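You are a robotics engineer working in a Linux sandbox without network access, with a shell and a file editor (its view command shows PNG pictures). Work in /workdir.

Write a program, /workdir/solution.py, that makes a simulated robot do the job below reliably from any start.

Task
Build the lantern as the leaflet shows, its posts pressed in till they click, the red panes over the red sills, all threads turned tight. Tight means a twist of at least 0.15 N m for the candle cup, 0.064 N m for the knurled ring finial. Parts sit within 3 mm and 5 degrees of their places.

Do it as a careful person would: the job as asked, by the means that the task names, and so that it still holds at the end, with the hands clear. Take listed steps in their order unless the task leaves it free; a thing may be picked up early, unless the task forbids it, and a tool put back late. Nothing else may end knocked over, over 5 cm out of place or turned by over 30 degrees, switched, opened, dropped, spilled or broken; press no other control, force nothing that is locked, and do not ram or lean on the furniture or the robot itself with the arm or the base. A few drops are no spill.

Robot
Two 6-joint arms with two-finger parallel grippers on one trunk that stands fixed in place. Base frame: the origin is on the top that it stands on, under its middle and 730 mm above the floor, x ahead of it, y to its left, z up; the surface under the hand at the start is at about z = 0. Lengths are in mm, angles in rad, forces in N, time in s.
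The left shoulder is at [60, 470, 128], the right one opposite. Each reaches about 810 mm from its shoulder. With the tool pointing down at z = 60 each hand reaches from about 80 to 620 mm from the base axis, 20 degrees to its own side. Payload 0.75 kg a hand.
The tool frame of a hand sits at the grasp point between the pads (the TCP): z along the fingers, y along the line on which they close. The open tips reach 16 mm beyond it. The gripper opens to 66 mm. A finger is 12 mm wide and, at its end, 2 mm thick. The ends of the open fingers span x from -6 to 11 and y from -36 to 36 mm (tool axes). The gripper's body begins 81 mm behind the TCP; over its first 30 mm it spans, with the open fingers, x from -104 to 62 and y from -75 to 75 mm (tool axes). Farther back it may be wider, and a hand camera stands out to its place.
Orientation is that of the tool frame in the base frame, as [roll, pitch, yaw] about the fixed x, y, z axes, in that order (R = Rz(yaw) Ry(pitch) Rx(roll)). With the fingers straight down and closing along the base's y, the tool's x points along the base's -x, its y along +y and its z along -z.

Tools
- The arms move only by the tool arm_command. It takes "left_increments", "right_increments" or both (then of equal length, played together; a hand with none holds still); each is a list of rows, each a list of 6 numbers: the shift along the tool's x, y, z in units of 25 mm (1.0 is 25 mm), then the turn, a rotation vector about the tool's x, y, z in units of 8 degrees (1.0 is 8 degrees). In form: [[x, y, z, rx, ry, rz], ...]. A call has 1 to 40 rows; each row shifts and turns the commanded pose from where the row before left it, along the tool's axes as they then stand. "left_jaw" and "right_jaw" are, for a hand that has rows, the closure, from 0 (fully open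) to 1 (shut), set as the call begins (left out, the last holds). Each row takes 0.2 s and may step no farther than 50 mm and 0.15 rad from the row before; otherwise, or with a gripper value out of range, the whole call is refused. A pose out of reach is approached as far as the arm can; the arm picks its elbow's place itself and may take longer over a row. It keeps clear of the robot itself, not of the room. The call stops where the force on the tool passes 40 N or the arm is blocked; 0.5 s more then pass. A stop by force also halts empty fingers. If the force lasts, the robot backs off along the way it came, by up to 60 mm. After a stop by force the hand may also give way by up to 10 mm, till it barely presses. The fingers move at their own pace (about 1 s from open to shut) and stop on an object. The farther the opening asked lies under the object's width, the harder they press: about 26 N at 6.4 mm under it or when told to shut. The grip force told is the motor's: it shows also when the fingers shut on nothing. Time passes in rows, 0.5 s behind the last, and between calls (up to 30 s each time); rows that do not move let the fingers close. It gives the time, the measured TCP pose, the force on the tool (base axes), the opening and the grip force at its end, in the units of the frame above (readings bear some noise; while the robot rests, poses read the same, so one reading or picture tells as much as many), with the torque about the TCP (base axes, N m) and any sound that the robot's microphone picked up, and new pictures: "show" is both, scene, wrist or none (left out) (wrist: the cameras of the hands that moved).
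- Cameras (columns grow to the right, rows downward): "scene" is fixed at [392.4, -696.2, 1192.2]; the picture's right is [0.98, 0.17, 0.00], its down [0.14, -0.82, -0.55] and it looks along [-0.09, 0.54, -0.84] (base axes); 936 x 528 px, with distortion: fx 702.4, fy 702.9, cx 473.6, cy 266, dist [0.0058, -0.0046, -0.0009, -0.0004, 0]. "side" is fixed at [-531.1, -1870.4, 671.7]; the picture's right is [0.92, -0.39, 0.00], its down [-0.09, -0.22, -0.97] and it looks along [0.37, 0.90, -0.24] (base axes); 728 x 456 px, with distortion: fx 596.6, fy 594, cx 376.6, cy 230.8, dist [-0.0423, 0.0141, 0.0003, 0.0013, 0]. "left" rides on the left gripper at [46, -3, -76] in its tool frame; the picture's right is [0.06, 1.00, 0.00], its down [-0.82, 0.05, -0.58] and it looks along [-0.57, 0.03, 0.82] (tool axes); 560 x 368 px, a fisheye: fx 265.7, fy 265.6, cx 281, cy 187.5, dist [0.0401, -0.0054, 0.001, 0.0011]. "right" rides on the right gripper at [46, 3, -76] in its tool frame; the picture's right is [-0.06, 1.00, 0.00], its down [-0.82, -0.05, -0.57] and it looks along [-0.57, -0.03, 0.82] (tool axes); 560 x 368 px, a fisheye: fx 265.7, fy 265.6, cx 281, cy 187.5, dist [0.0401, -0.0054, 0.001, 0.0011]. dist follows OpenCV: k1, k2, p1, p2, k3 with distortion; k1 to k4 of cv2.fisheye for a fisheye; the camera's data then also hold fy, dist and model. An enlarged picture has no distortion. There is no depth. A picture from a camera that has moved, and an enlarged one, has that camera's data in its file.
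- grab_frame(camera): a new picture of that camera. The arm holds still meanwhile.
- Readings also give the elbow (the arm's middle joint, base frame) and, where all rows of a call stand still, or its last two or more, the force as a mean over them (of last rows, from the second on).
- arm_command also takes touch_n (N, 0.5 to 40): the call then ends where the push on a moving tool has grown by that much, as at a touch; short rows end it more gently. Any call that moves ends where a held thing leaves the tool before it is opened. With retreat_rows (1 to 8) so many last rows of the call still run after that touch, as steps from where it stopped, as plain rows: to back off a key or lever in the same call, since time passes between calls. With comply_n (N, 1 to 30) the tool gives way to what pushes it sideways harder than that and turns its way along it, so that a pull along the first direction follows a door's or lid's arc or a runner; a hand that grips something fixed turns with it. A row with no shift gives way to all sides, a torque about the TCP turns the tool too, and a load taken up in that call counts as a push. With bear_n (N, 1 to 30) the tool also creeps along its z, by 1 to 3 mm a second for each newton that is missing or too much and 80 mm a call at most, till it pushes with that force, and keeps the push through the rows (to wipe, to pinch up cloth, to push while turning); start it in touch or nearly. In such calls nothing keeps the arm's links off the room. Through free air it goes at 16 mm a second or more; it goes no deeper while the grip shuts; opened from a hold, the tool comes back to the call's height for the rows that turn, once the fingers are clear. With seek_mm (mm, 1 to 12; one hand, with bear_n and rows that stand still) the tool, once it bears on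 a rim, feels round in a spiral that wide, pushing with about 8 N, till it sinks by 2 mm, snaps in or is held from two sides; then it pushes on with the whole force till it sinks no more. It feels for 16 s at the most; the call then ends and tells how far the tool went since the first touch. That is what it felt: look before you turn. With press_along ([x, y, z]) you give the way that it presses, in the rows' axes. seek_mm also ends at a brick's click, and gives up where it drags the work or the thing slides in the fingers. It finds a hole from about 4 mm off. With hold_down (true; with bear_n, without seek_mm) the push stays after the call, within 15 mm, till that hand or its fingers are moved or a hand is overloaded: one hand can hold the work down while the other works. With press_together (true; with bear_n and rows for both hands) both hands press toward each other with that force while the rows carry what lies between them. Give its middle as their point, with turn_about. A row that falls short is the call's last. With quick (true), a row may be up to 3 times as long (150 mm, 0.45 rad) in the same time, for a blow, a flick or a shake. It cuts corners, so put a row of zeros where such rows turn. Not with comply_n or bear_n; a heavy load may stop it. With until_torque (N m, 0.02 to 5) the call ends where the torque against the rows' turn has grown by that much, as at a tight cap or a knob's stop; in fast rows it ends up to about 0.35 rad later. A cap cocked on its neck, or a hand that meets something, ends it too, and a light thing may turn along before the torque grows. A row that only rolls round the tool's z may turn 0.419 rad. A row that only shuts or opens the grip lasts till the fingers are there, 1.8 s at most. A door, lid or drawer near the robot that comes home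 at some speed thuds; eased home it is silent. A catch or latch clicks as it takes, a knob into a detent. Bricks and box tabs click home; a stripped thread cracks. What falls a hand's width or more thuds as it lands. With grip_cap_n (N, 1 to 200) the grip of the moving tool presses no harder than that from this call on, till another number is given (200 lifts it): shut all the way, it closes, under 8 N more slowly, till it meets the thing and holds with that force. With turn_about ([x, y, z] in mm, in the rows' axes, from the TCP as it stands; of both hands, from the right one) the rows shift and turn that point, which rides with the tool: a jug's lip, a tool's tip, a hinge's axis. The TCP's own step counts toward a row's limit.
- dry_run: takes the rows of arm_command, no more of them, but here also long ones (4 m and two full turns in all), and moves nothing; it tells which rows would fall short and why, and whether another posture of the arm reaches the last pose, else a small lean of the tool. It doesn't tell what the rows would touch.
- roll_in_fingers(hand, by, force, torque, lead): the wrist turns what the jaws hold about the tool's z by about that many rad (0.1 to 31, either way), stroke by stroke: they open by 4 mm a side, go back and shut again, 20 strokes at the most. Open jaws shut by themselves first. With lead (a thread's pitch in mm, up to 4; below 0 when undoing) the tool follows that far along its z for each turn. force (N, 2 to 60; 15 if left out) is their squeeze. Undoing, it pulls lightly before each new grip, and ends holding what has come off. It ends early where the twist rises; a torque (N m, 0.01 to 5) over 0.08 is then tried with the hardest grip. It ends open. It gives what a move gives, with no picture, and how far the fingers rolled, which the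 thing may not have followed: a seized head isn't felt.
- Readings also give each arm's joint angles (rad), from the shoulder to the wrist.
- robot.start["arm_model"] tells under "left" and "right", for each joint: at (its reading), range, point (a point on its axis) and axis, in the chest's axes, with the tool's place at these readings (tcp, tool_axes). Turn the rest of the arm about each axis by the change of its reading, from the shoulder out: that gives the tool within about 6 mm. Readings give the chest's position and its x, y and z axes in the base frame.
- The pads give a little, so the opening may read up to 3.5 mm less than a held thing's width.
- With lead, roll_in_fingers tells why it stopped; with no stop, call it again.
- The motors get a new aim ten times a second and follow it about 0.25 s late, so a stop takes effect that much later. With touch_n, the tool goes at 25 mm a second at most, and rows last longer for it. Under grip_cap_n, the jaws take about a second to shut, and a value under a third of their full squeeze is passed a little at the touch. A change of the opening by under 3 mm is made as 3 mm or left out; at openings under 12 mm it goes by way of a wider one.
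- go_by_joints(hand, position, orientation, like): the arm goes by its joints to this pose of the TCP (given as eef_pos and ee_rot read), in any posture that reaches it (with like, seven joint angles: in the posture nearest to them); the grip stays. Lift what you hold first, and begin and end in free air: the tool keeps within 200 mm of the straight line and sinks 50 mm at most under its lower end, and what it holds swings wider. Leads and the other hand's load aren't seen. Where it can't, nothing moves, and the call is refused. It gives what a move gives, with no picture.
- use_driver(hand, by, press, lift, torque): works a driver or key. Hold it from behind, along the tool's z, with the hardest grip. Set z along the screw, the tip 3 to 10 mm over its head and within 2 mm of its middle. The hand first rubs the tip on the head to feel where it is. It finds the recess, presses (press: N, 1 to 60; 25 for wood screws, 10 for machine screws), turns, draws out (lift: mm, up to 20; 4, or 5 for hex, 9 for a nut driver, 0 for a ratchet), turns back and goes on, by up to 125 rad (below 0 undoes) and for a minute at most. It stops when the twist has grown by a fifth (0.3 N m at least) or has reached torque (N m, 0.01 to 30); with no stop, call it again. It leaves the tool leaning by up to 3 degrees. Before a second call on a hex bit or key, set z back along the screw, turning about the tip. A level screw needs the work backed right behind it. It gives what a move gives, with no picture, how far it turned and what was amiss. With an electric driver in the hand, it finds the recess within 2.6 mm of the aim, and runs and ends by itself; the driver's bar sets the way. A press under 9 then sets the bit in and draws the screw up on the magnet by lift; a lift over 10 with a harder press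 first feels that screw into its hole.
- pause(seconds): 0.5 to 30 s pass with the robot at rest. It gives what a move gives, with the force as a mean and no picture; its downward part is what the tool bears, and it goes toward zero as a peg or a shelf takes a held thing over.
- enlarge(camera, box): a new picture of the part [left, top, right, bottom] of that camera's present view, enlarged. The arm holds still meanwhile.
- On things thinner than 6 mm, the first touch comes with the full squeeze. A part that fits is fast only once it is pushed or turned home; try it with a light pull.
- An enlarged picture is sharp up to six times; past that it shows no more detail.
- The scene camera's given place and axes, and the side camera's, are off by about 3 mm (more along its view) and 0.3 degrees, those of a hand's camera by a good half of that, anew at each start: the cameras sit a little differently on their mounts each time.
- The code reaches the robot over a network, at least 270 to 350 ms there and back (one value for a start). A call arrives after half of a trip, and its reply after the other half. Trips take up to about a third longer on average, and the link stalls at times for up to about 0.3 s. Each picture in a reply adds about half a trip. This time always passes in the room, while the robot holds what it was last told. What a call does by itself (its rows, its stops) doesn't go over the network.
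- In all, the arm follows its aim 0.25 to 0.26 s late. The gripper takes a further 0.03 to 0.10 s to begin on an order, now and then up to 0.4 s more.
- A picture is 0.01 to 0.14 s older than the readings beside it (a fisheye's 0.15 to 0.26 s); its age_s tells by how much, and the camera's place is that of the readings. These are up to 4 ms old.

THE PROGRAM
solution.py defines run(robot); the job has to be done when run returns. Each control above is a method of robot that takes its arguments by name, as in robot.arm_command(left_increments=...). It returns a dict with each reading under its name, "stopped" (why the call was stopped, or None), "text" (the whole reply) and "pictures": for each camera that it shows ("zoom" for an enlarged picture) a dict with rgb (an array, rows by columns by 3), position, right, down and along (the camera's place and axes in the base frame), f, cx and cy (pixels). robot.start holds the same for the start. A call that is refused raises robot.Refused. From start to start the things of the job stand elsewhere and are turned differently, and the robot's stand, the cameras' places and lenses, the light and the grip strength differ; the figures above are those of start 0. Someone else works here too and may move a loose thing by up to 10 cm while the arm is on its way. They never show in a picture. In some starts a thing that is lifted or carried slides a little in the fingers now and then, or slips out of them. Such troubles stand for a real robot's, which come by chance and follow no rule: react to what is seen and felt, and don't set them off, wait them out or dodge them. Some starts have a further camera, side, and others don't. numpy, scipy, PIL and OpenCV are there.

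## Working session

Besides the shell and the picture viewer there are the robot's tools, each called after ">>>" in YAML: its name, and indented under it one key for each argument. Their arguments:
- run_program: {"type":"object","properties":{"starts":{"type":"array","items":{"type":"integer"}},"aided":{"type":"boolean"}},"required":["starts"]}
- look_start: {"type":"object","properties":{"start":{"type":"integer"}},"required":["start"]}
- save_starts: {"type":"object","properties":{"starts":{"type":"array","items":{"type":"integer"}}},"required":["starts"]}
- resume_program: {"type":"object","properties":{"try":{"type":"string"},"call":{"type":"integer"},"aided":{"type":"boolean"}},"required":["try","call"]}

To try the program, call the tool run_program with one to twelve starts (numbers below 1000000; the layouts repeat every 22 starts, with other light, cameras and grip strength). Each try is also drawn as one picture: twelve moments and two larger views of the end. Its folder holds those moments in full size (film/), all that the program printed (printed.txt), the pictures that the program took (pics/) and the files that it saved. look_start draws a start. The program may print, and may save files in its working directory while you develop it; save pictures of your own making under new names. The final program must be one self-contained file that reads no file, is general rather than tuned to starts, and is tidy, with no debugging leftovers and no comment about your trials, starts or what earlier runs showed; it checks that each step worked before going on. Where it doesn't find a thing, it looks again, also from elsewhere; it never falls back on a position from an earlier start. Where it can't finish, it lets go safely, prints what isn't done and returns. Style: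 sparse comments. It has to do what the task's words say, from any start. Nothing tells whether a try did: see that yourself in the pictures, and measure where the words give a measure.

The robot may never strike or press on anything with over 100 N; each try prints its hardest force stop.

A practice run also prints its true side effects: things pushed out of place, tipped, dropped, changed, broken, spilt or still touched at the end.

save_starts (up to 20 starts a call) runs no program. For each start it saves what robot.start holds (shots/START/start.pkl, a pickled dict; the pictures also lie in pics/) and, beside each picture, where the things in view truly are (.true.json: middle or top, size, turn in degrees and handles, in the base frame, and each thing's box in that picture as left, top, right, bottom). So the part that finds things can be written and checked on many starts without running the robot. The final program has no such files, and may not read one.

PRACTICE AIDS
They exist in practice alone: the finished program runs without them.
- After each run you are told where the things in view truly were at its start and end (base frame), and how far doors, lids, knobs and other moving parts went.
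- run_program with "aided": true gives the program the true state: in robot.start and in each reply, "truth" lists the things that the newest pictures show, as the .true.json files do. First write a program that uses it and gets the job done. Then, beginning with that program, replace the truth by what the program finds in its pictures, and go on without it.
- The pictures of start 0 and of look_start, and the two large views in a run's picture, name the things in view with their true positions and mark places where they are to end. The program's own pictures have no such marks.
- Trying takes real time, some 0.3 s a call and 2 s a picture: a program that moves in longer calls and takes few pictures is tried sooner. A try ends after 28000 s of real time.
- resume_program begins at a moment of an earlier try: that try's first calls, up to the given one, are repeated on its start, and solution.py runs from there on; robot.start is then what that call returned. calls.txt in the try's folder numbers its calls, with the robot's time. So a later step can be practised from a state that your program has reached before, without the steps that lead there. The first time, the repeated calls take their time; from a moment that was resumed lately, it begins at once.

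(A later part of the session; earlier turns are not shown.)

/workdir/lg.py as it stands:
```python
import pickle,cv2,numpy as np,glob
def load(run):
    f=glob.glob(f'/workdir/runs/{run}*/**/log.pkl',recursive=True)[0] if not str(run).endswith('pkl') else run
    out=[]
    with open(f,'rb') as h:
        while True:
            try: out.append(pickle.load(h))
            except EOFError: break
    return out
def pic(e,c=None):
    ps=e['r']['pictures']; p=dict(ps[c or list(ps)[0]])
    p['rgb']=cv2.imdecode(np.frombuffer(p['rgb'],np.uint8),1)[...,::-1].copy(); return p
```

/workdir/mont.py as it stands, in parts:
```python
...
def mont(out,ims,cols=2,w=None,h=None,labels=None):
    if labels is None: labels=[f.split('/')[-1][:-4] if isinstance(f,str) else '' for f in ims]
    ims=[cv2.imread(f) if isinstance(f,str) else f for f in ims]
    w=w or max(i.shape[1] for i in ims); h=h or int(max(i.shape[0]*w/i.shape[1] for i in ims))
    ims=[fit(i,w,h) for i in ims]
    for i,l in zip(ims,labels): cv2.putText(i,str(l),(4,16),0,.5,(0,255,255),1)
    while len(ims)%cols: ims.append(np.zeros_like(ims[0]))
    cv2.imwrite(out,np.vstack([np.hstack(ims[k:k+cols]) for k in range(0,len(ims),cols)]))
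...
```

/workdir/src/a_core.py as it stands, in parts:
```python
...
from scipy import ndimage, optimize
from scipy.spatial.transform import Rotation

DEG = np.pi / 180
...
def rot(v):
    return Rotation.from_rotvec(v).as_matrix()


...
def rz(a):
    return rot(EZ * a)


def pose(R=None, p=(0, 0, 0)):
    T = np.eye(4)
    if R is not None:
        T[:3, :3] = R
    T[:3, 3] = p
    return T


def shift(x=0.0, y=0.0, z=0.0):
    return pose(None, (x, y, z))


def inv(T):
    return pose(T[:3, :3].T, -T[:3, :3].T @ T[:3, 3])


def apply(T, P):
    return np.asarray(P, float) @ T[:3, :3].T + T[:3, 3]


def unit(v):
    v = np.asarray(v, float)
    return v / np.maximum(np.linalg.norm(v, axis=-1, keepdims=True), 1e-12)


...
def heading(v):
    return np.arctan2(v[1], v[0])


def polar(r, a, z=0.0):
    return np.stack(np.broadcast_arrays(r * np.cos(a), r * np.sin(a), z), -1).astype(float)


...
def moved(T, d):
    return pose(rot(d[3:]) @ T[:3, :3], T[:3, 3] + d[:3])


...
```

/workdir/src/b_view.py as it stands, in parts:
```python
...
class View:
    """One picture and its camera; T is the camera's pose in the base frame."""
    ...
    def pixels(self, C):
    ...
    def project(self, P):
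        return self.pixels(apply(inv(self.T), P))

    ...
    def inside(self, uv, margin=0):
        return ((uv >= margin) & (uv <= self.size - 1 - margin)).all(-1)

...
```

View /workdir/v/a.png

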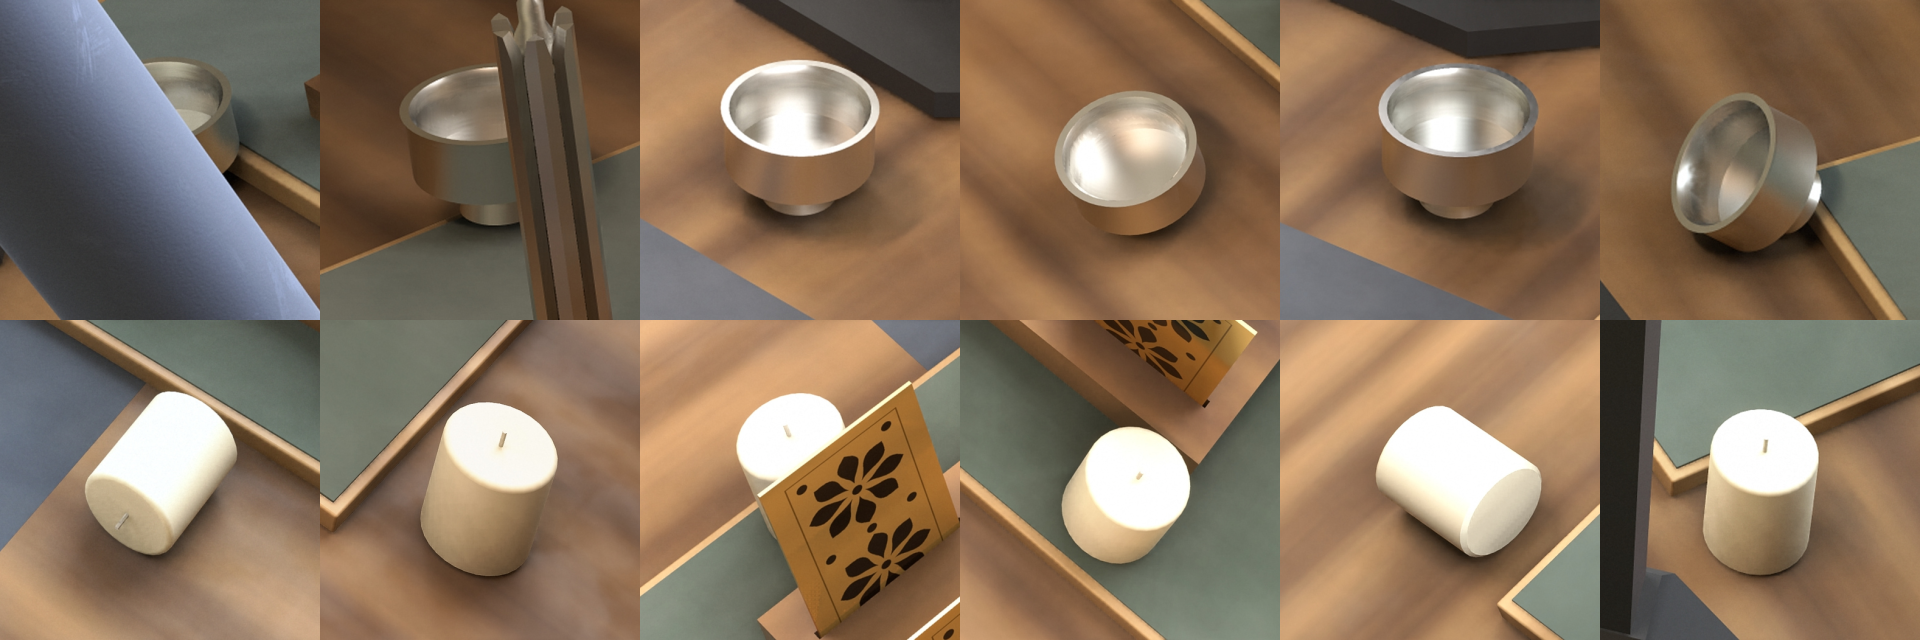

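View /workdir/v/b.png

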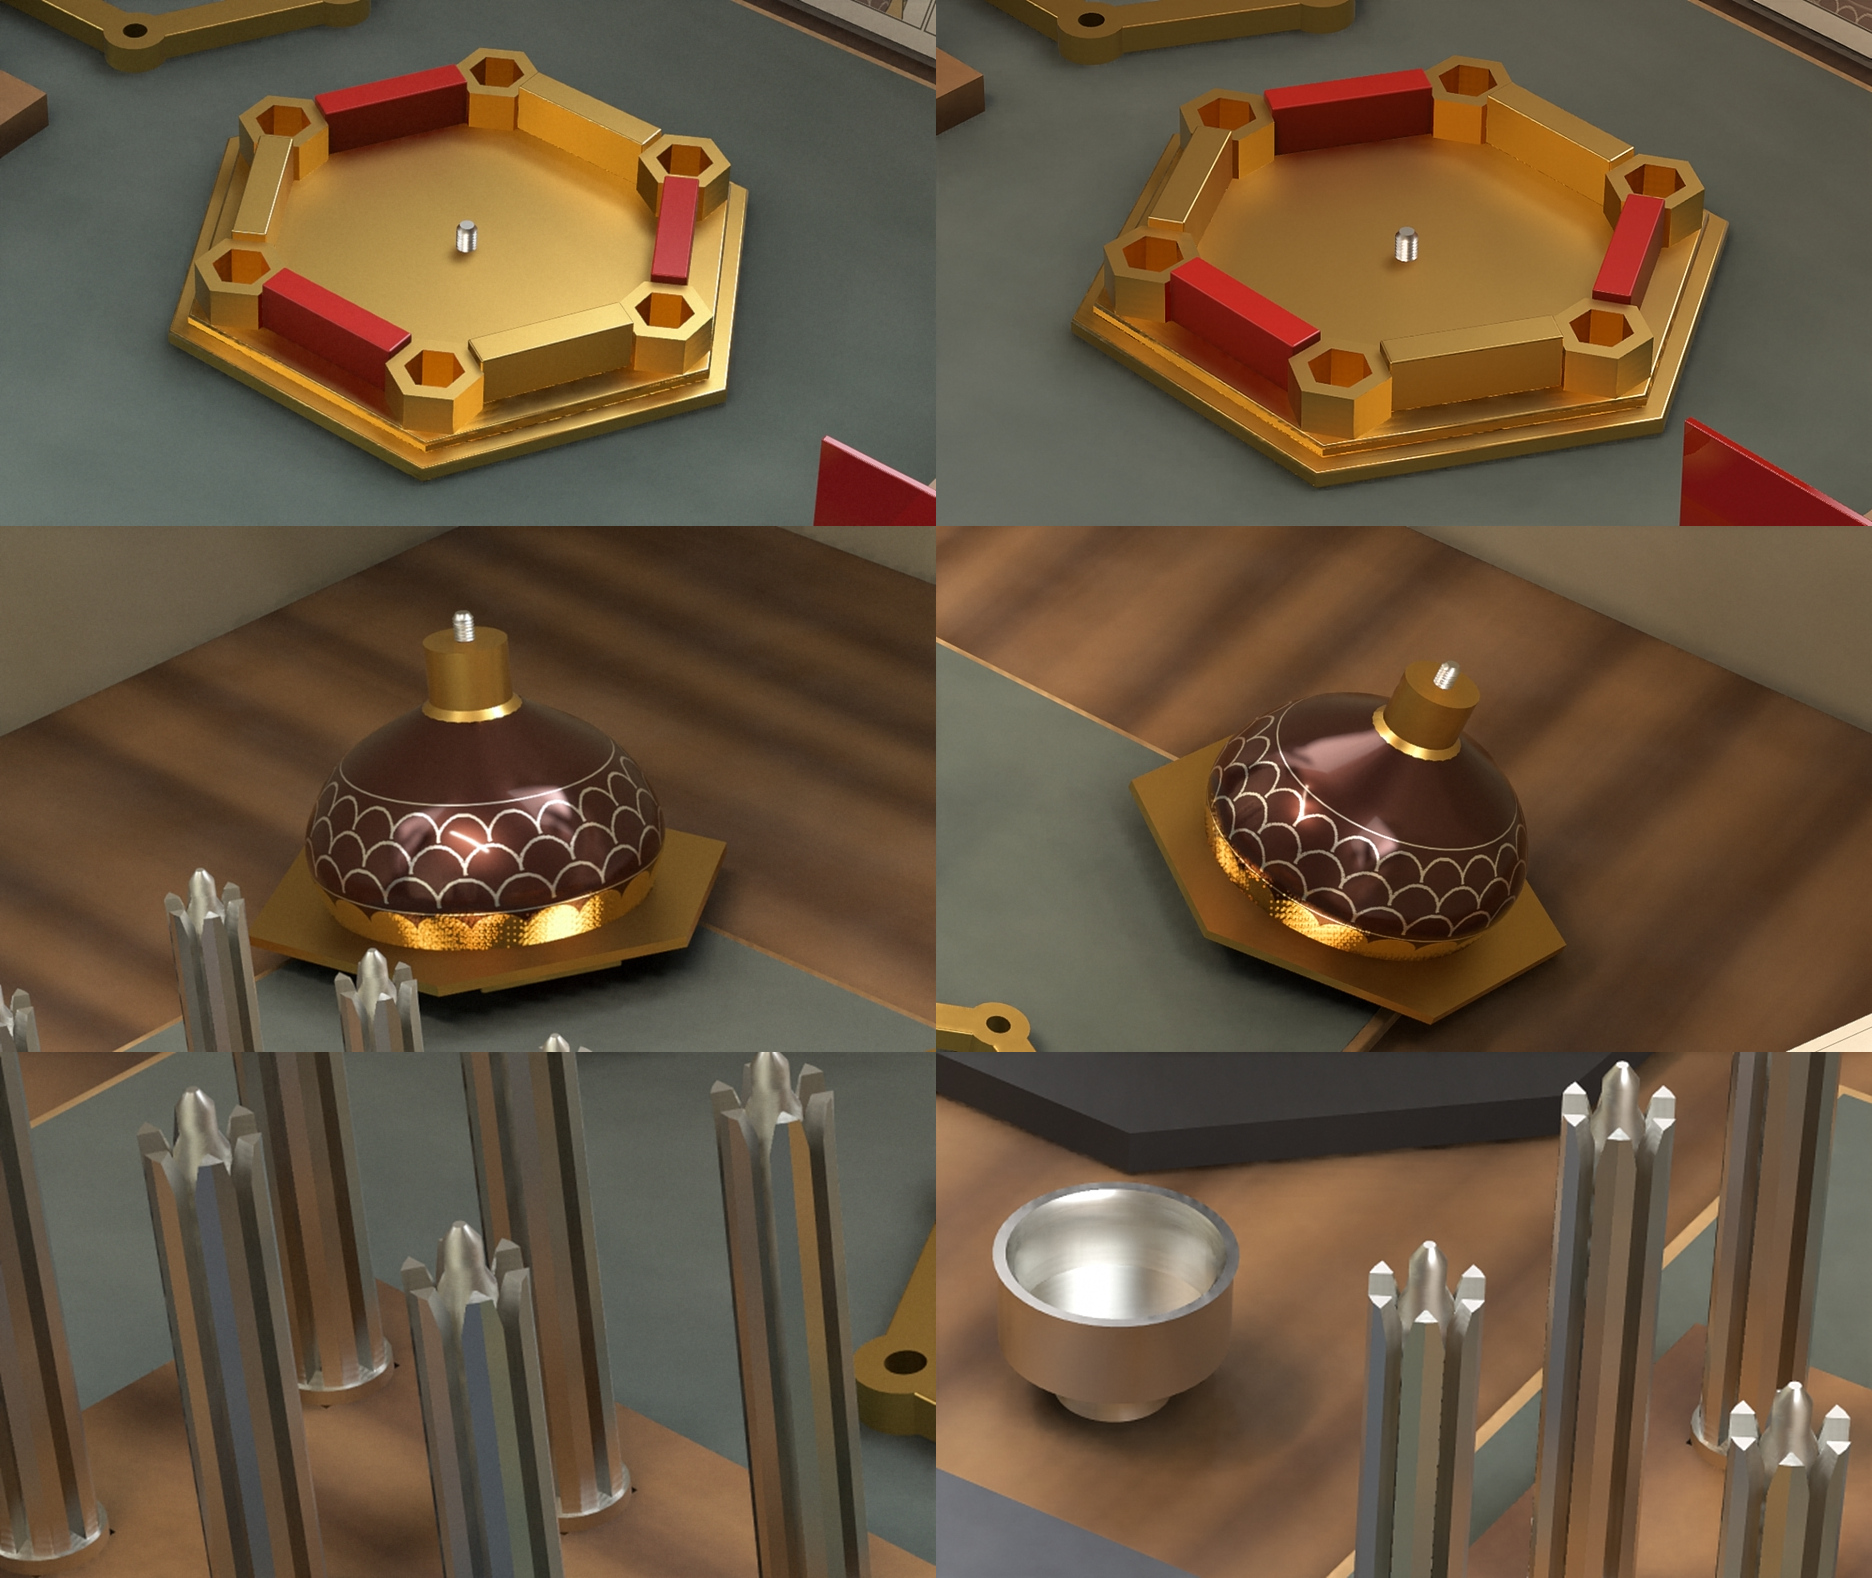

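```bash
cd /workdir; cat > src/c_fit.py <<'E'


# ---------------------------------------------------------------- edge models

def polygon(r, n, z=0.0, turn=0.0, at=(0, 0, 0)):
    return polar(r, turn + np.arange(n) * 2 * np.pi / n, z) + at


def rectangle(x, y, z=0.0):
    return np.array([[x, y, z], [-x, y, z], [-x, -y, z], [x, -y, z]], float)


class Shape:
    """Edges that show in pictures, round walls that show as outlines, and convex solids that hide things."""

    def __init__(self):
        self.lines, self.walls, self.solids = [], [], []

    def line(self, a, b, weight=1.0):
        self.lines.append(np.r_[a, b, weight])

    def loop(self, points, weight=1.0):
        for a, b in zip(points, np.roll(points, -1, 0)):
            self.line(a, b, weight)

    def circle(self, r, z, weight=1.0, at=(0, 0, 0)):
        self.loop(polygon(r * 1.002, 40, z, at=at), weight)

    def solid(self, points):
        planes = ConvexHull(points).equations
        self.solids.append(planes[np.unique(planes.round(3) + 0.0, axis=0, return_index=True)[1]])

    def prism(self, low, high, top=1.0, sides=1.0, foot=0.0):
        self.solid(np.vstack([low, high]))
        for points, weight in ((high, top), (low, foot)):
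            if weight:
                self.loop(points, weight)
        for a, b in zip(low, high) if sides else ():
            self.line(a, b, sides)

    def wall(self, r0, z0, r1, z1, weight=1.0, solid=True, at=(0, 0, 0)):
        if weight:
            self.walls.append(np.r_[r0, z0, r1, z1, weight, at[:2]])
        if solid:
            self.solid(np.vstack([polygon(r0, 14, z0, at=at), polygon(r1, 14, z1, at=at)]))

    def add(self, other, T):
        self.lines += [np.r_[apply(T, s[:3]), apply(T, s[3:6]), s[6]] for s in other.lines]
        self.walls += [np.r_[w + [0, T[2, 3], 0, T[2, 3], 0, 0, 0]][:5].tolist() + list(apply(T, [w[5], w[6], 0])[:2])
                       for w in map(np.array, other.walls)]
        self.solids += [planes @ inv(T) for planes in other.solids]

    def done(self):
        self.lines, self.walls = np.reshape(self.lines, (-1, 7)), np.reshape(self.walls, (-1, 7))
        return self

    def segments(self, eye):
        r0, z0, r1, z1, weight, x, y = self.walls.T
        ex, ey = eye[0] - x, eye[1] - y
        c = (r0 + (r1 - r0) / (z1 - z0) * (eye[2] - z0)) / np.maximum(np.hypot(ex, ey), 1e-6)
        out = [self.lines]
        for side in (-1, 1):
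            a = np.arctan2(ey, ex) + side * np.arccos(np.clip(c, -1, 1))
            at = np.c_[x, y, 0 * x]
            out.append(np.c_[polar(r0, a, z0) + at, polar(r1, a, z1) + at, weight * (np.abs(c) < 0.97)])
        return np.vstack(out)

    def hides(self, eye, P, margin=-0.25):
        hidden = np.zeros(len(P), bool)
        for planes in self.solids:
            far = planes[:, :3] @ eye + planes[:, 3] - margin
            near = P @ planes[:, :3].T + planes[:, 3] - margin
            maybe = ~hidden & ~((near > 0) & (far > 0)).any(1)
            if maybe.any():
                near = near[maybe]
                t = near / np.where(np.abs(near - far) < 1e-9, 1e-9, near - far)
                hidden[maybe] = np.where(near > 0, t, 0).max(1) < np.where(far > 0, t, 1).min(1)
        return hidden


def outline(view, shape, T, others=(), step=5.0, clip=True):
    """Visible edge points of a shape at pose T: points, directions (both in base axes) and weights."""
    eye = view.T[:3, 3]
    S = shape.segments(apply(inv(T), eye))
    S = S[S[:, 6] > 0]
    A, B = apply(T, S[:, :3]), apply(T, S[:, 3:6])
    a, b = view.project(A), view.project(B)
    ends = np.r_[0, np.cumsum(np.minimum(np.linalg.norm(b - a, axis=1), 1500))]
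    at = np.arange(0.5 * step, ends[-1], step)
    index = np.searchsorted(ends, at) - 1
    t = (at - ends[index]) / np.maximum(np.diff(ends)[index], 1e-9)
    D = (B - A)[index]
    P, weight = A[index] + D * t[:, None], S[index, 6]
    keep = apply(inv(view.T), P)[:, 2] > 10
    if clip:
        keep &= view.inside(view.project(P), 4)
    blockers = [(shape, T, -0.25)] + [(s, U, -0.25) for s, U in others if s is not shape or U is not T]
    for s, U, margin in blockers + [(s, view.T @ U, 0.0) for s, U in view.blockers]:
        keep[keep] = ~s.hides(apply(inv(U), eye), apply(inv(U), P[keep]), margin)
    return P[keep], unit(D[keep]), weight[keep]


def smooth(view, blur):
    cache = view.__dict__.setdefault('smoothed', {})
    if blur not in cache:
        cache[blur] = cv2.GaussianBlur(np.log(view.rgb.astype(np.float32) + 40), (0, 0), blur)
    return cache[blur]


def edge_maps(view, spread):
    """How clearly an edge of each of 8 directions passes within some pixels of each pixel."""
    cache = view.__dict__.setdefault('maps', {})
    if spread not in cache:
        image = smooth(view, 1.0)
        gx, gy = (cv2.Sobel(image, cv2.CV_32F, i, 1 - i) / 8 for i in (1, 0))
        xx, yy, xy = (cv2.GaussianBlur(v.sum(2), (0, 0), 0.8) for v in (gx * gx, gy * gy, gx * gy))
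        size, angle = np.sqrt(np.hypot(xx - yy, 2 * xy)), np.arctan2(2 * xy, xx - yy)
        clear = size ** 2 / (size ** 2 + (0.03 + 2 * np.median(size)) ** 2)
        disc = cv2.getStructuringElement(cv2.MORPH_ELLIPSE, (2 * int(spread * 0.6) + 1,) * 2)
        maps = np.array([cv2.GaussianBlur(cv2.dilate(clear * np.maximum(np.cos(angle - k * np.pi / 4), 0) ** 2, disc),
                                          (0, 0), 0.5 * spread) for k in range(8)], np.float32)
        cache[spread] = maps - 0.7 * maps.mean(0)
    return cache[spread]


def normals(view, P, D):
    uv = view.project(P)
    along = unit(view.project(P + 0.2 * D) - uv)
    return uv, along, along[..., ::-1] * [-1, 1]


def match(view, P, D, weight, motions, spread):
    """Scores many rigid motions of a set of edge points."""
    maps = edge_maps(view, spread)
    normal = normals(view, P, D)[2]
    bins = np.round(np.arctan2(normal[:, 1], normal[:, 0]) * 8 / np.pi).astype(int) % 8
    M = (inv(view.T) @ motions).astype(np.float32)
    uv = view.pixels(np.einsum('hij,nj->hni', M[:, :3, :3], P.astype(np.float32), optimize=True) + M[:, None, :3, 3])
    u, v = np.moveaxis(np.clip(np.rint(uv), 0, view.size - 1).astype(int), -1, 0)
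    return (maps[bins, v, u] * view.inside(uv, 2)) @ weight


def edge_candidates(view, uv, along, normal, reach, count=5):
    """Offsets and clearness of the strongest edges across each model edge."""
    blur = 0.7 if reach < 9 else 1.0 if reach < 20 else 1.6
    d = np.arange(-np.ceil(reach) - 2, np.ceil(reach) + 3)
    grid = uv[:, None] + normal[:, None] * d[:, None]
    profile = sum(cv2.remap(smooth(view, blur), (grid + s * blur * along[:, None]).astype(np.float32), None,
                            cv2.INTER_CUBIC, borderMode=cv2.BORDER_REPLICATE) for s in (-3, -1.5, 0, 1.5, 3)) / 5
    g = np.linalg.norm(profile[:, 2:] - profile[:, :-2], axis=2) * blur
    a, b, c = g[:, :-2], g[:, 1:-1], g[:, 2:]
    offset = d[2:-2] + np.clip(0.5 * (a - c) / np.minimum(a - 2 * b + c, -1e-9), -0.5, 0.5)
    floor = 0.02 + 2 * np.percentile(g, 30)
    clear = b * b / (b * b + floor ** 2) * (b >= a) * (b > c) * (0.4 + 0.6 * b / (b.max(1, keepdims=True) + 1e-9))
    best = np.argsort(-clear, 1)[:, :count]
    return np.take_along_axis(offset, best, 1), np.take_along_axis(clear, best, 1)


def motion(frame, x):
    """Rigid motions from shifts and turns along a frame's axes."""
    x = np.asarray(x, float)
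    M = np.broadcast_to(np.eye(4), x.shape[:-1] + (4, 4)).copy()
    M[..., :3, :3], M[..., :3, 3] = rot(x[..., 3:]), x[..., :3]
    return frame @ M @ inv(frame)


class Fit:
    """Moves a rigid group of things, [(shape, pose)], till its edges lie on those of the pictures.

    sigma says how far it may be off along and about the axes of frame."""

    def __init__(self, views, things, frame, sigma, others=(), search=True, reach=None):
        self.views, self.things, self.frame, self.others = views, things, frame, list(others)
        self.sigma = np.maximum(np.asarray(sigma, float), 1e-6)
        self.x, self.score, self.info, self.count = np.zeros(6), 0.0, np.zeros((6, 6)), 0
        if search:
            self.search()
        for reach, width in ((reach or 9, 0.35 * (reach or 9)), (5, 1.3), (3, 0.8)):
            self.refine(reach, width)
        self.M = motion(frame, self.x)
        self.T = self.M @ things[0][1]
        self.cov = np.linalg.inv(self.info + np.diag(self.sigma ** -2))

    def samples(self, view, step, clip=True):
        M = motion(self.frame, self.x)
        things = [(s, M @ T) for s, T in self.things]
        parts = [outline(view, s, T, things + self.others, step, clip) for s, T in things]
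        return [np.concatenate(v) for v in zip(*parts)]

    def slopes(self, view, P, normal):
        """Pixels across each edge for each unit of the six motions."""
        uv = view.project(P)
        g = np.stack([((view.project(P + 0.1 * e) - uv) * normal).sum(1) / 0.1 for e in np.eye(3)], 1)
        R = self.frame[:3, :3]
        return np.c_[g @ R, np.cross(P - self.frame[:3, 3] - R @ self.x[:3], g) @ R]

    def search(self, tries=1500):
        rng = np.random.default_rng(0)
        sets = []
        for view in self.views:
            P, D, w = self.samples(view, 6)
            if len(P) > 8:
                pick = rng.permutation(len(P))[:max(90, 260 // len(self.views))]
                sets.append((view, P[pick], D[pick], w[pick], self.slopes(view, P[pick], normals(view, P[pick], D[pick])[2])))
        if not sets:
            return
        J = np.vstack([s[4] for s in sets])
        H = J.T @ J / len(J)
        spread = np.sqrt(np.diag(H) @ self.sigma ** 2)
        X, cov = np.zeros((1, 6)), np.diag((1.3 * self.sigma) ** 2)
        for tolerance in [t for t in (16, 10, 6, 4) if t < 0.8 * spread] + [2.5, 2.5]:
            X = np.vstack([X, X[rng.integers(len(X), size=tries)] + rng.normal(size=(tries, 6)) @ np.linalg.cholesky(cov).T])
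            M = motion(self.frame, X)
            score = sum(match(v, P, D, w, M, tolerance) for v, P, D, w, _ in sets) / sum(s[3].sum() for s in sets)
            X = X[np.argsort(0.004 * ((X / self.sigma) ** 2).sum(1) - score)[:25]]
            cov = np.linalg.inv(H / (0.3 * tolerance) ** 2 + np.diag((0.5 * self.sigma) ** -2))
        self.x = X[0]

    def refine(self, reach, width):
        rows = []
        for view in self.views:
            P, D, w = self.samples(view, 5)
            if len(P):
                uv, along, normal = normals(view, P, D)
                rows.append((self.slopes(view, P, normal), w) + edge_candidates(view, uv, along, normal, reach))
        if not rows:
            return
        J, w, offset, clear = (np.concatenate(v) for v in zip(*rows))
        dx = np.zeros(6)
        for s in np.geomspace(width, 0.55 * width, 7):
            near = clear * np.exp(-0.5 * ((offset - (J @ dx)[:, None]) / s) ** 2) + 1e-12
            found = near.sum(1)
            k = w * found / (found + 0.12) / (s * s * 12)
            self.info = (J * k[:, None]).T @ J
            target = (near * offset).sum(1) / found
            dx = np.linalg.solve(self.info + np.diag(self.sigma ** -2), (k * target) @ J - self.x / self.sigma ** 2)
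        self.x = self.x + dx
        near = clear * np.exp(-0.5 * ((offset - (J @ dx)[:, None]) / 1.0) ** 2)
        self.score, self.count = np.minimum(1.5 * near.max(1), 1) @ w / w.sum(), len(w)
E
sed -i 's/^from scipy.spatial.transform import Rotation/from scipy.spatial import ConvexHull\nfrom scipy.spatial.transform import Rotation/' src/a_core.py
cat > dev.py <<'E'
import glob,sys,json,pickle
for _f in sorted(glob.glob('/workdir/src/*.py')): exec(compile(open(_f).read(),_f,'exec'))
from lg import *; from mont import *
np.set_printoptions(precision=2,suppress=True,linewidth=200)
def draw(view,things,others=(),k=1,crop=False,step=3,col=(255,255,0)):
    im=np.ascontiguousarray(view.rgb[...,::-1]); im=cv2.resize(im,None,fx=k,fy=k,interpolation=cv2.INTER_CUBIC); A=[]
    for s,T in things:
        P,D,w=outline(view,s,T,list(things)+list(others),step)
        if not len(P): continue
        uv=(view.project(P)+.5)*k-.5; A.append(uv)
        for p in uv: cv2.circle(im,(int(p[0]*16),int(p[1]*16)),8,col,-1,cv2.LINE_AA,4)
    if crop and A:
        A=np.vstack(A); lo=np.maximum(A.min(0)-25,0).astype(int); hi=(A.max(0)+25).astype(int); im=im[lo[1]:hi[1],lo[0]:hi[0]]
    return im
def shapefit(make,p0,obs,free,iters=((6,2),(4,1.3),(3,.8),(3,.7)),psig=2.0,others=None):
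    """obs: list of [view,T,sigma6]; joint fit of shape parameters and one pose a view"""
    p=dict(p0); n=len(free)
    for reach,width in iters:
        sh=make(**p); shs=[make(**{**p,k:p[k]+.05}) for k in free]; rows=[]
        for i,o in enumerate(obs):
            v,T,sg=o[:3]; eye=apply(inv(T),v.T[:3,3]); P,D,w=outline(v,sh,T,o[3] if len(o)>3 else (),4)
            S=sh.segments(eye); Po=apply(inv(T),P); A=S[:,:3]; d=S[:,3:6]-A
            t=np.clip(((Po[:,None]-A)*d).sum(2)/np.maximum((d*d).sum(1),1e-9),0,1); e=np.linalg.norm(A+t[...,None]*d-Po[:,None],axis=2)+(S[:,6]<=0)*9; ix=e.argmin(1); t=t[np.arange(len(ix)),ix][:,None]
            uv,al,no=normals(v,P,D); J=np.zeros((len(P),n+6*len(obs)))
            for j,s2 in enumerate(shs):
                S2=s2.segments(eye)[ix]; J[:,j]=((v.project(apply(T,S2[:,:3]*(1-t)+S2[:,3:6]*t))-uv)*no).sum(1)/.05
            F=Fit.__new__(Fit); F.frame=pose(None,T[:3,3]); F.x=np.zeros(6)
            J[:,n+6*i:n+6*i+6]=F.slopes(v,P,no); rows.append((J,w)+edge_candidates(v,uv,al,no,reach))
        J,w,off,cl=(np.concatenate(v) for v in zip(*rows)); dx=np.zeros(J.shape[1]); sig=np.r_[[psig]*n,np.concatenate([np.maximum(o[2],1e-6) for o in obs])]
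        for s in np.geomspace(width,.55*width,7):
            near=cl*np.exp(-.5*((off-(J@dx)[:,None])/s)**2)+1e-12; fo=near.sum(1); k=w*fo/(fo+.12)/(s*s*12)
            H=(J*k[:,None]).T@J+np.diag(sig**-2.); dx=np.linalg.solve(H,(k*(near*off).sum(1)/fo)@J)
        for j,k in enumerate(free): p[k]+=dx[j]
        for i,o in enumerate(obs): o[1]=moved(o[1],dx[n+6*i:n+6*i+6])
    sd=np.sqrt(np.diag(np.linalg.inv(H)))
    print(' '.join(f'{k}={p[k]:.2f}({sd[j]:.2f})' for j,k in enumerate(free)),'inl',(fo>.2).mean().round(2))
    return p
E
cat > m_base.py <<'E'
from dev import *
def base(R=70,R1=92,h1=4,R2=84,h2=10,ro=13.5,ri=8.3,hs=22,sl=23,sw=5,sh=24,sr=60.62,st=8):
    s=Shape()
    s.prism(polygon(R1,6,0),polygon(R1,6,h1),1,.3,1)
    s.prism(polygon(R2,6,h1),polygon(R2,6,h2),.6,0,0)
    for k in range(6):
        at=polar(R,k*60*DEG); o0,o1,i0,i1=(polygon(r,6,z,30*DEG,at) for r in(ro,ri) for z in(h2,hs))
        s.loop(o1); s.loop(i1)
        for j in range(6):
            s.solid(np.vstack([v[[j-1,j]] for v in(o0,o1,i0,i1)])); s.line(o0[j],o1[j],.5); s.line(i0[j],i1[j],.3)
        T=pose(rz((k*60+30)*DEG))@shift(sr)
        s.prism(apply(T,rectangle(sw,sl,h2)),apply(T,rectangle(sw,sl,sh)),1,0,0)
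    s.wall(3,h2,3,h2+st-1); s.circle(2,h2+st)
    return s.done()
if __name__=='__main__':
    obs=[]; ims=[]
    sh=base()
    for i in (11,19,9,21,15,7):
        L=load(f'006_start{i}'); v=View(pic(L[3])); ring=[t for t in L[0]['r']['truth'] if t['name']=='crown ring'][0]
        R=rz((ring['yaw']+90)*DEG); b=np.array(ring['centre'])+R@[-77,-177,-5]
        best=max((Fit([v],[(sh,pose(R@rz(a*DEG),b))],pose(None,b),[6,6,1,0,0,.12]) for a in(0,15,30,45)),key=lambda f:f.score)
        print(i,best.score,best.T[:3,3],heading(best.T[:,0])/DEG-ring['yaw']-90)
        obs.append([v,best.T,[3,3,1,.005,.005,.1]])
    import inspect
    p={k:float(v.default) for k,v in inspect.signature(base).parameters.items()}
    p=shapefit(base,p,obs,[k for k in p if k not in('h1',)],iters=((14,5),(10,3),(6,2),(4,1.3),(3,.8),(3,.7)))
    mont('v/a.png',[draw(o[0],[(base(**p),o[1])],crop=True) for o in obs[:4]],2,900)
    pickle.dump((p,[(o[1]) for o in obs]),open('v/base.pkl','wb'))
E
time python3 m_base.py
```

```text
11 0.7135760475727634 [339.34  39.45  -0.02] 30.500217131696388
19 0.4080299100835694 [366.43  60.94   6.93] 30.481270451436373
9 0.45979002362717597 [369.73  75.48   4.65] 29.74555011350901
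21 0.42952355937812753 [372.38  26.91   7.46] 30.130489087225257
15 0.44346060319793706 [380.87  66.96   8.85] 30.263819292411
7 0.36957051200209967 [372.36  47.04   8.32] 29.99669958288709
R=68.27(0.04) R1=89.87(0.05) R2=83.55(0.05) h2=8.06(0.05) ro=13.41(0.02) ri=8.27(0.02) hs=21.17(0.03) sl=22.48(0.03) sw=4.86(0.01) sh=23.86(0.03) sr=59.06(0.03) st=8.63(0.11) inl 0.68
real	0m11.147s
user	0m17.757s
sys	0m0.599s
```

View /workdir/v/a.png

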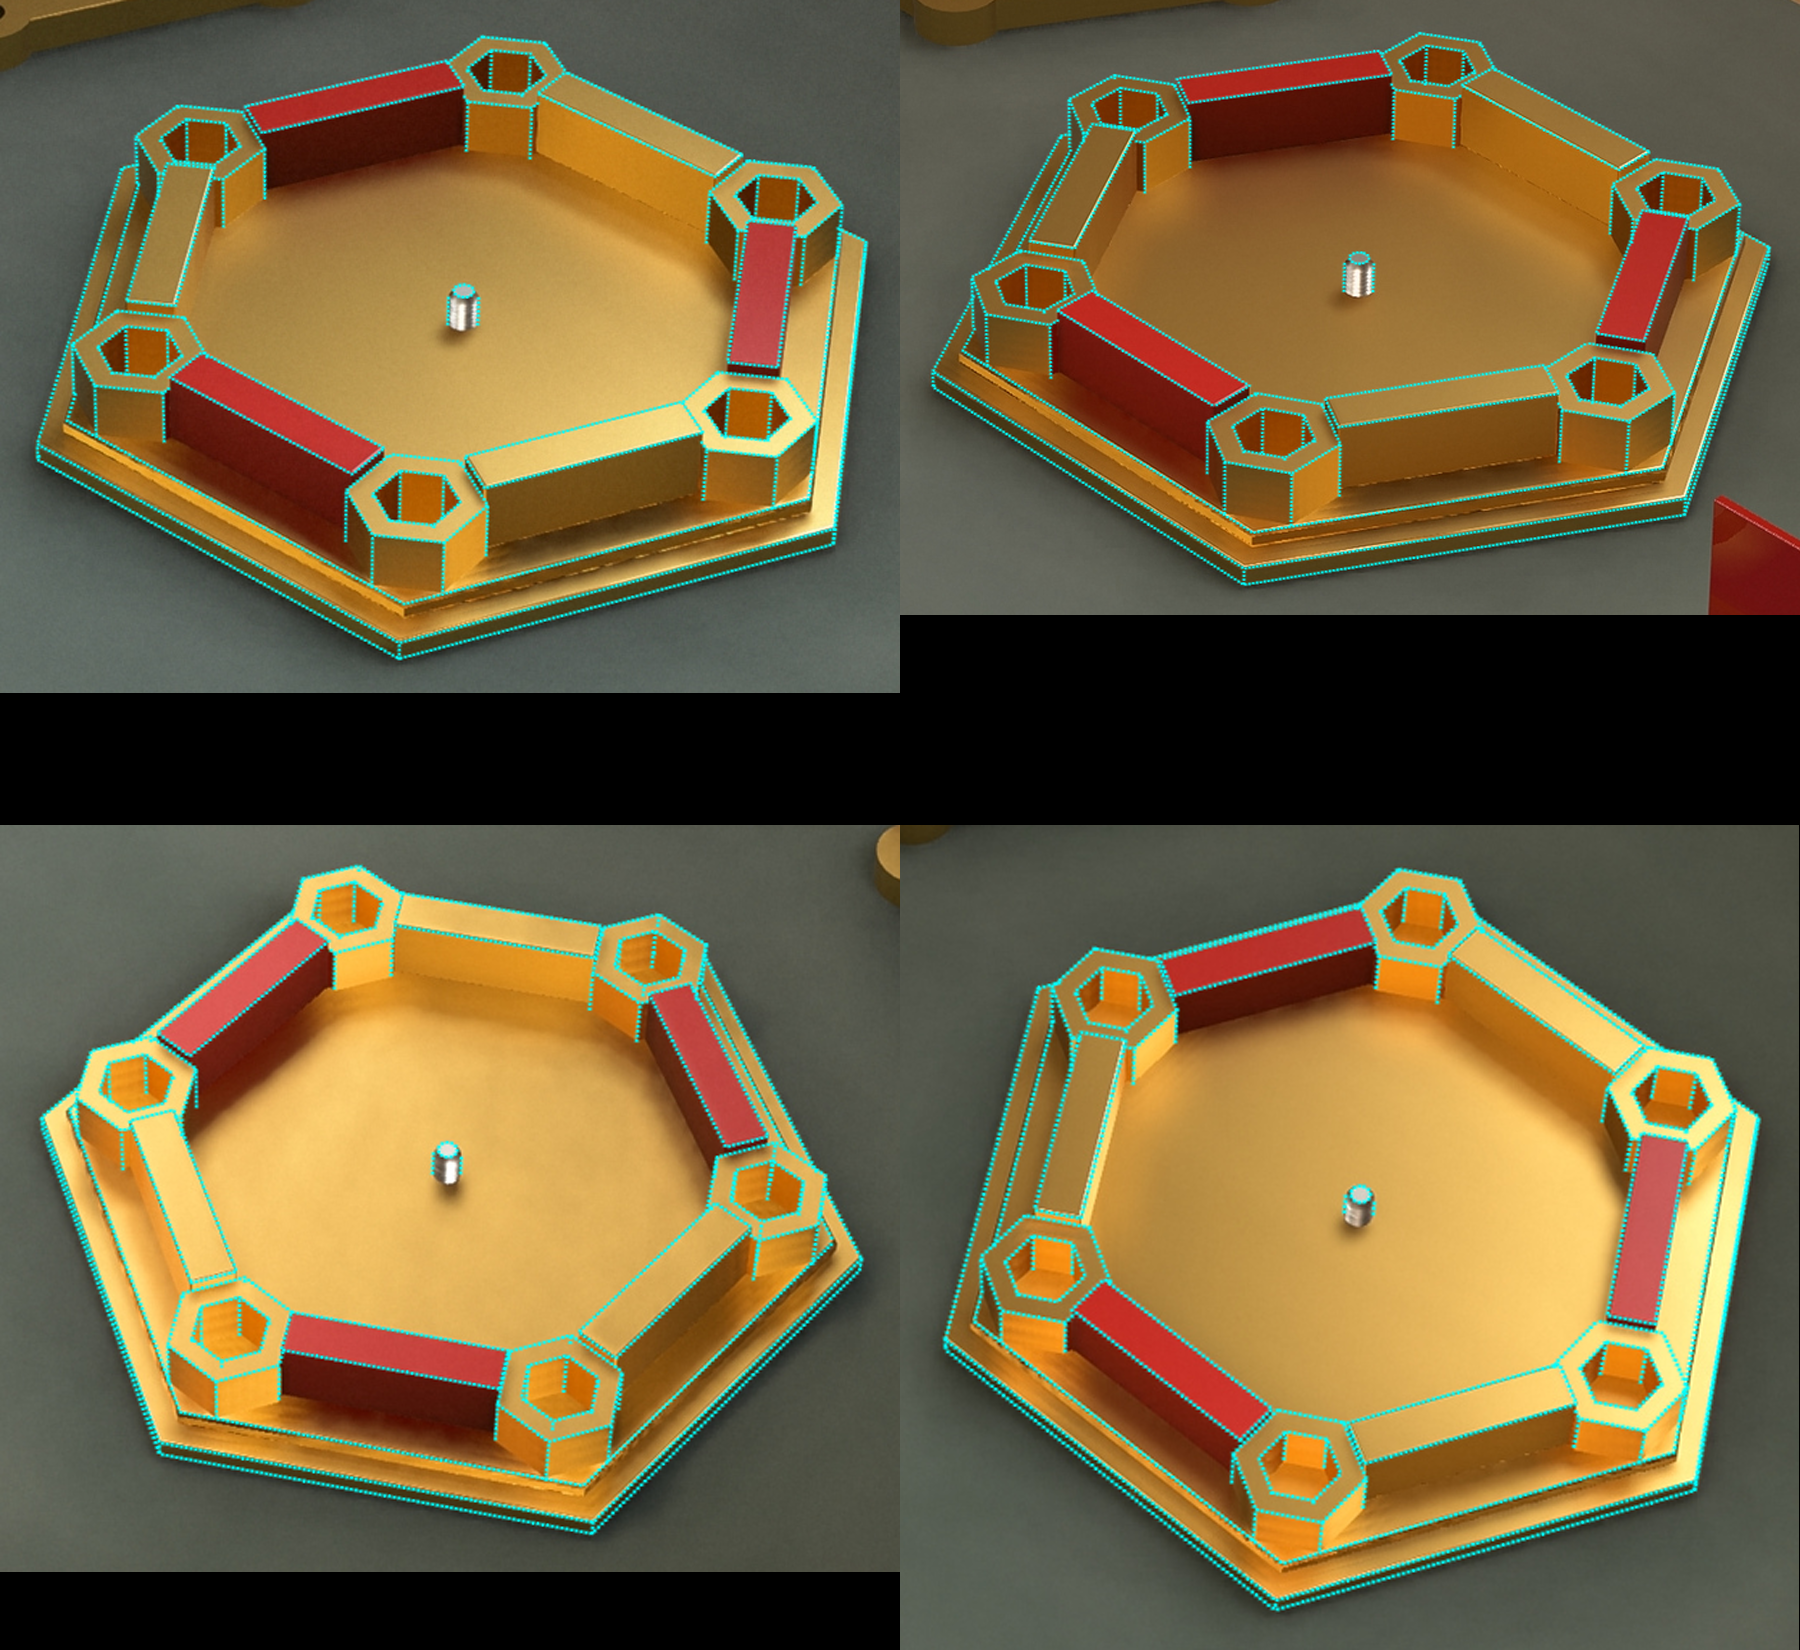

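```bash
cd /workdir; cat > t1.py <<'E'
from dev import *
p,Ts=pickle.load(open('v/base.pkl','rb'))
out=[]
for i,T,z in ((21,Ts[3],10),(9,Ts[2],10)):
    L=load(f'006_start{i}'); v=View(pic(L[2]))
    B=pose(rz(heading(T[:,0])-30*DEG),[T[0,3],T[1,3],10])
    xs,ys=np.arange(-260,260,.8),np.arange(-500,560,.8)
    P=apply(B,np.stack(np.broadcast_arrays(xs[:,None],ys[None],0),-1))
    im=cv2.remap(v.rgb[...,::-1].copy(),v.project(P).astype(np.float32),None,cv2.INTER_CUBIC)
    for x in range(-250,260,50):
        for y in range(-450,560,50):
            c=(int((y+500)/.8),int((x+260)/.8)); cv2.circle(im,c,1,(255,255,0),-1)
            if x%100==0 and y%100==0: cv2.putText(im,f'{x},{y}',c,0,.35,(255,255,0))
    out.append(im)
cv2.imwrite('v/a.png',np.vstack(out))
E
python3 t1.py
```

```text
(no output)
```

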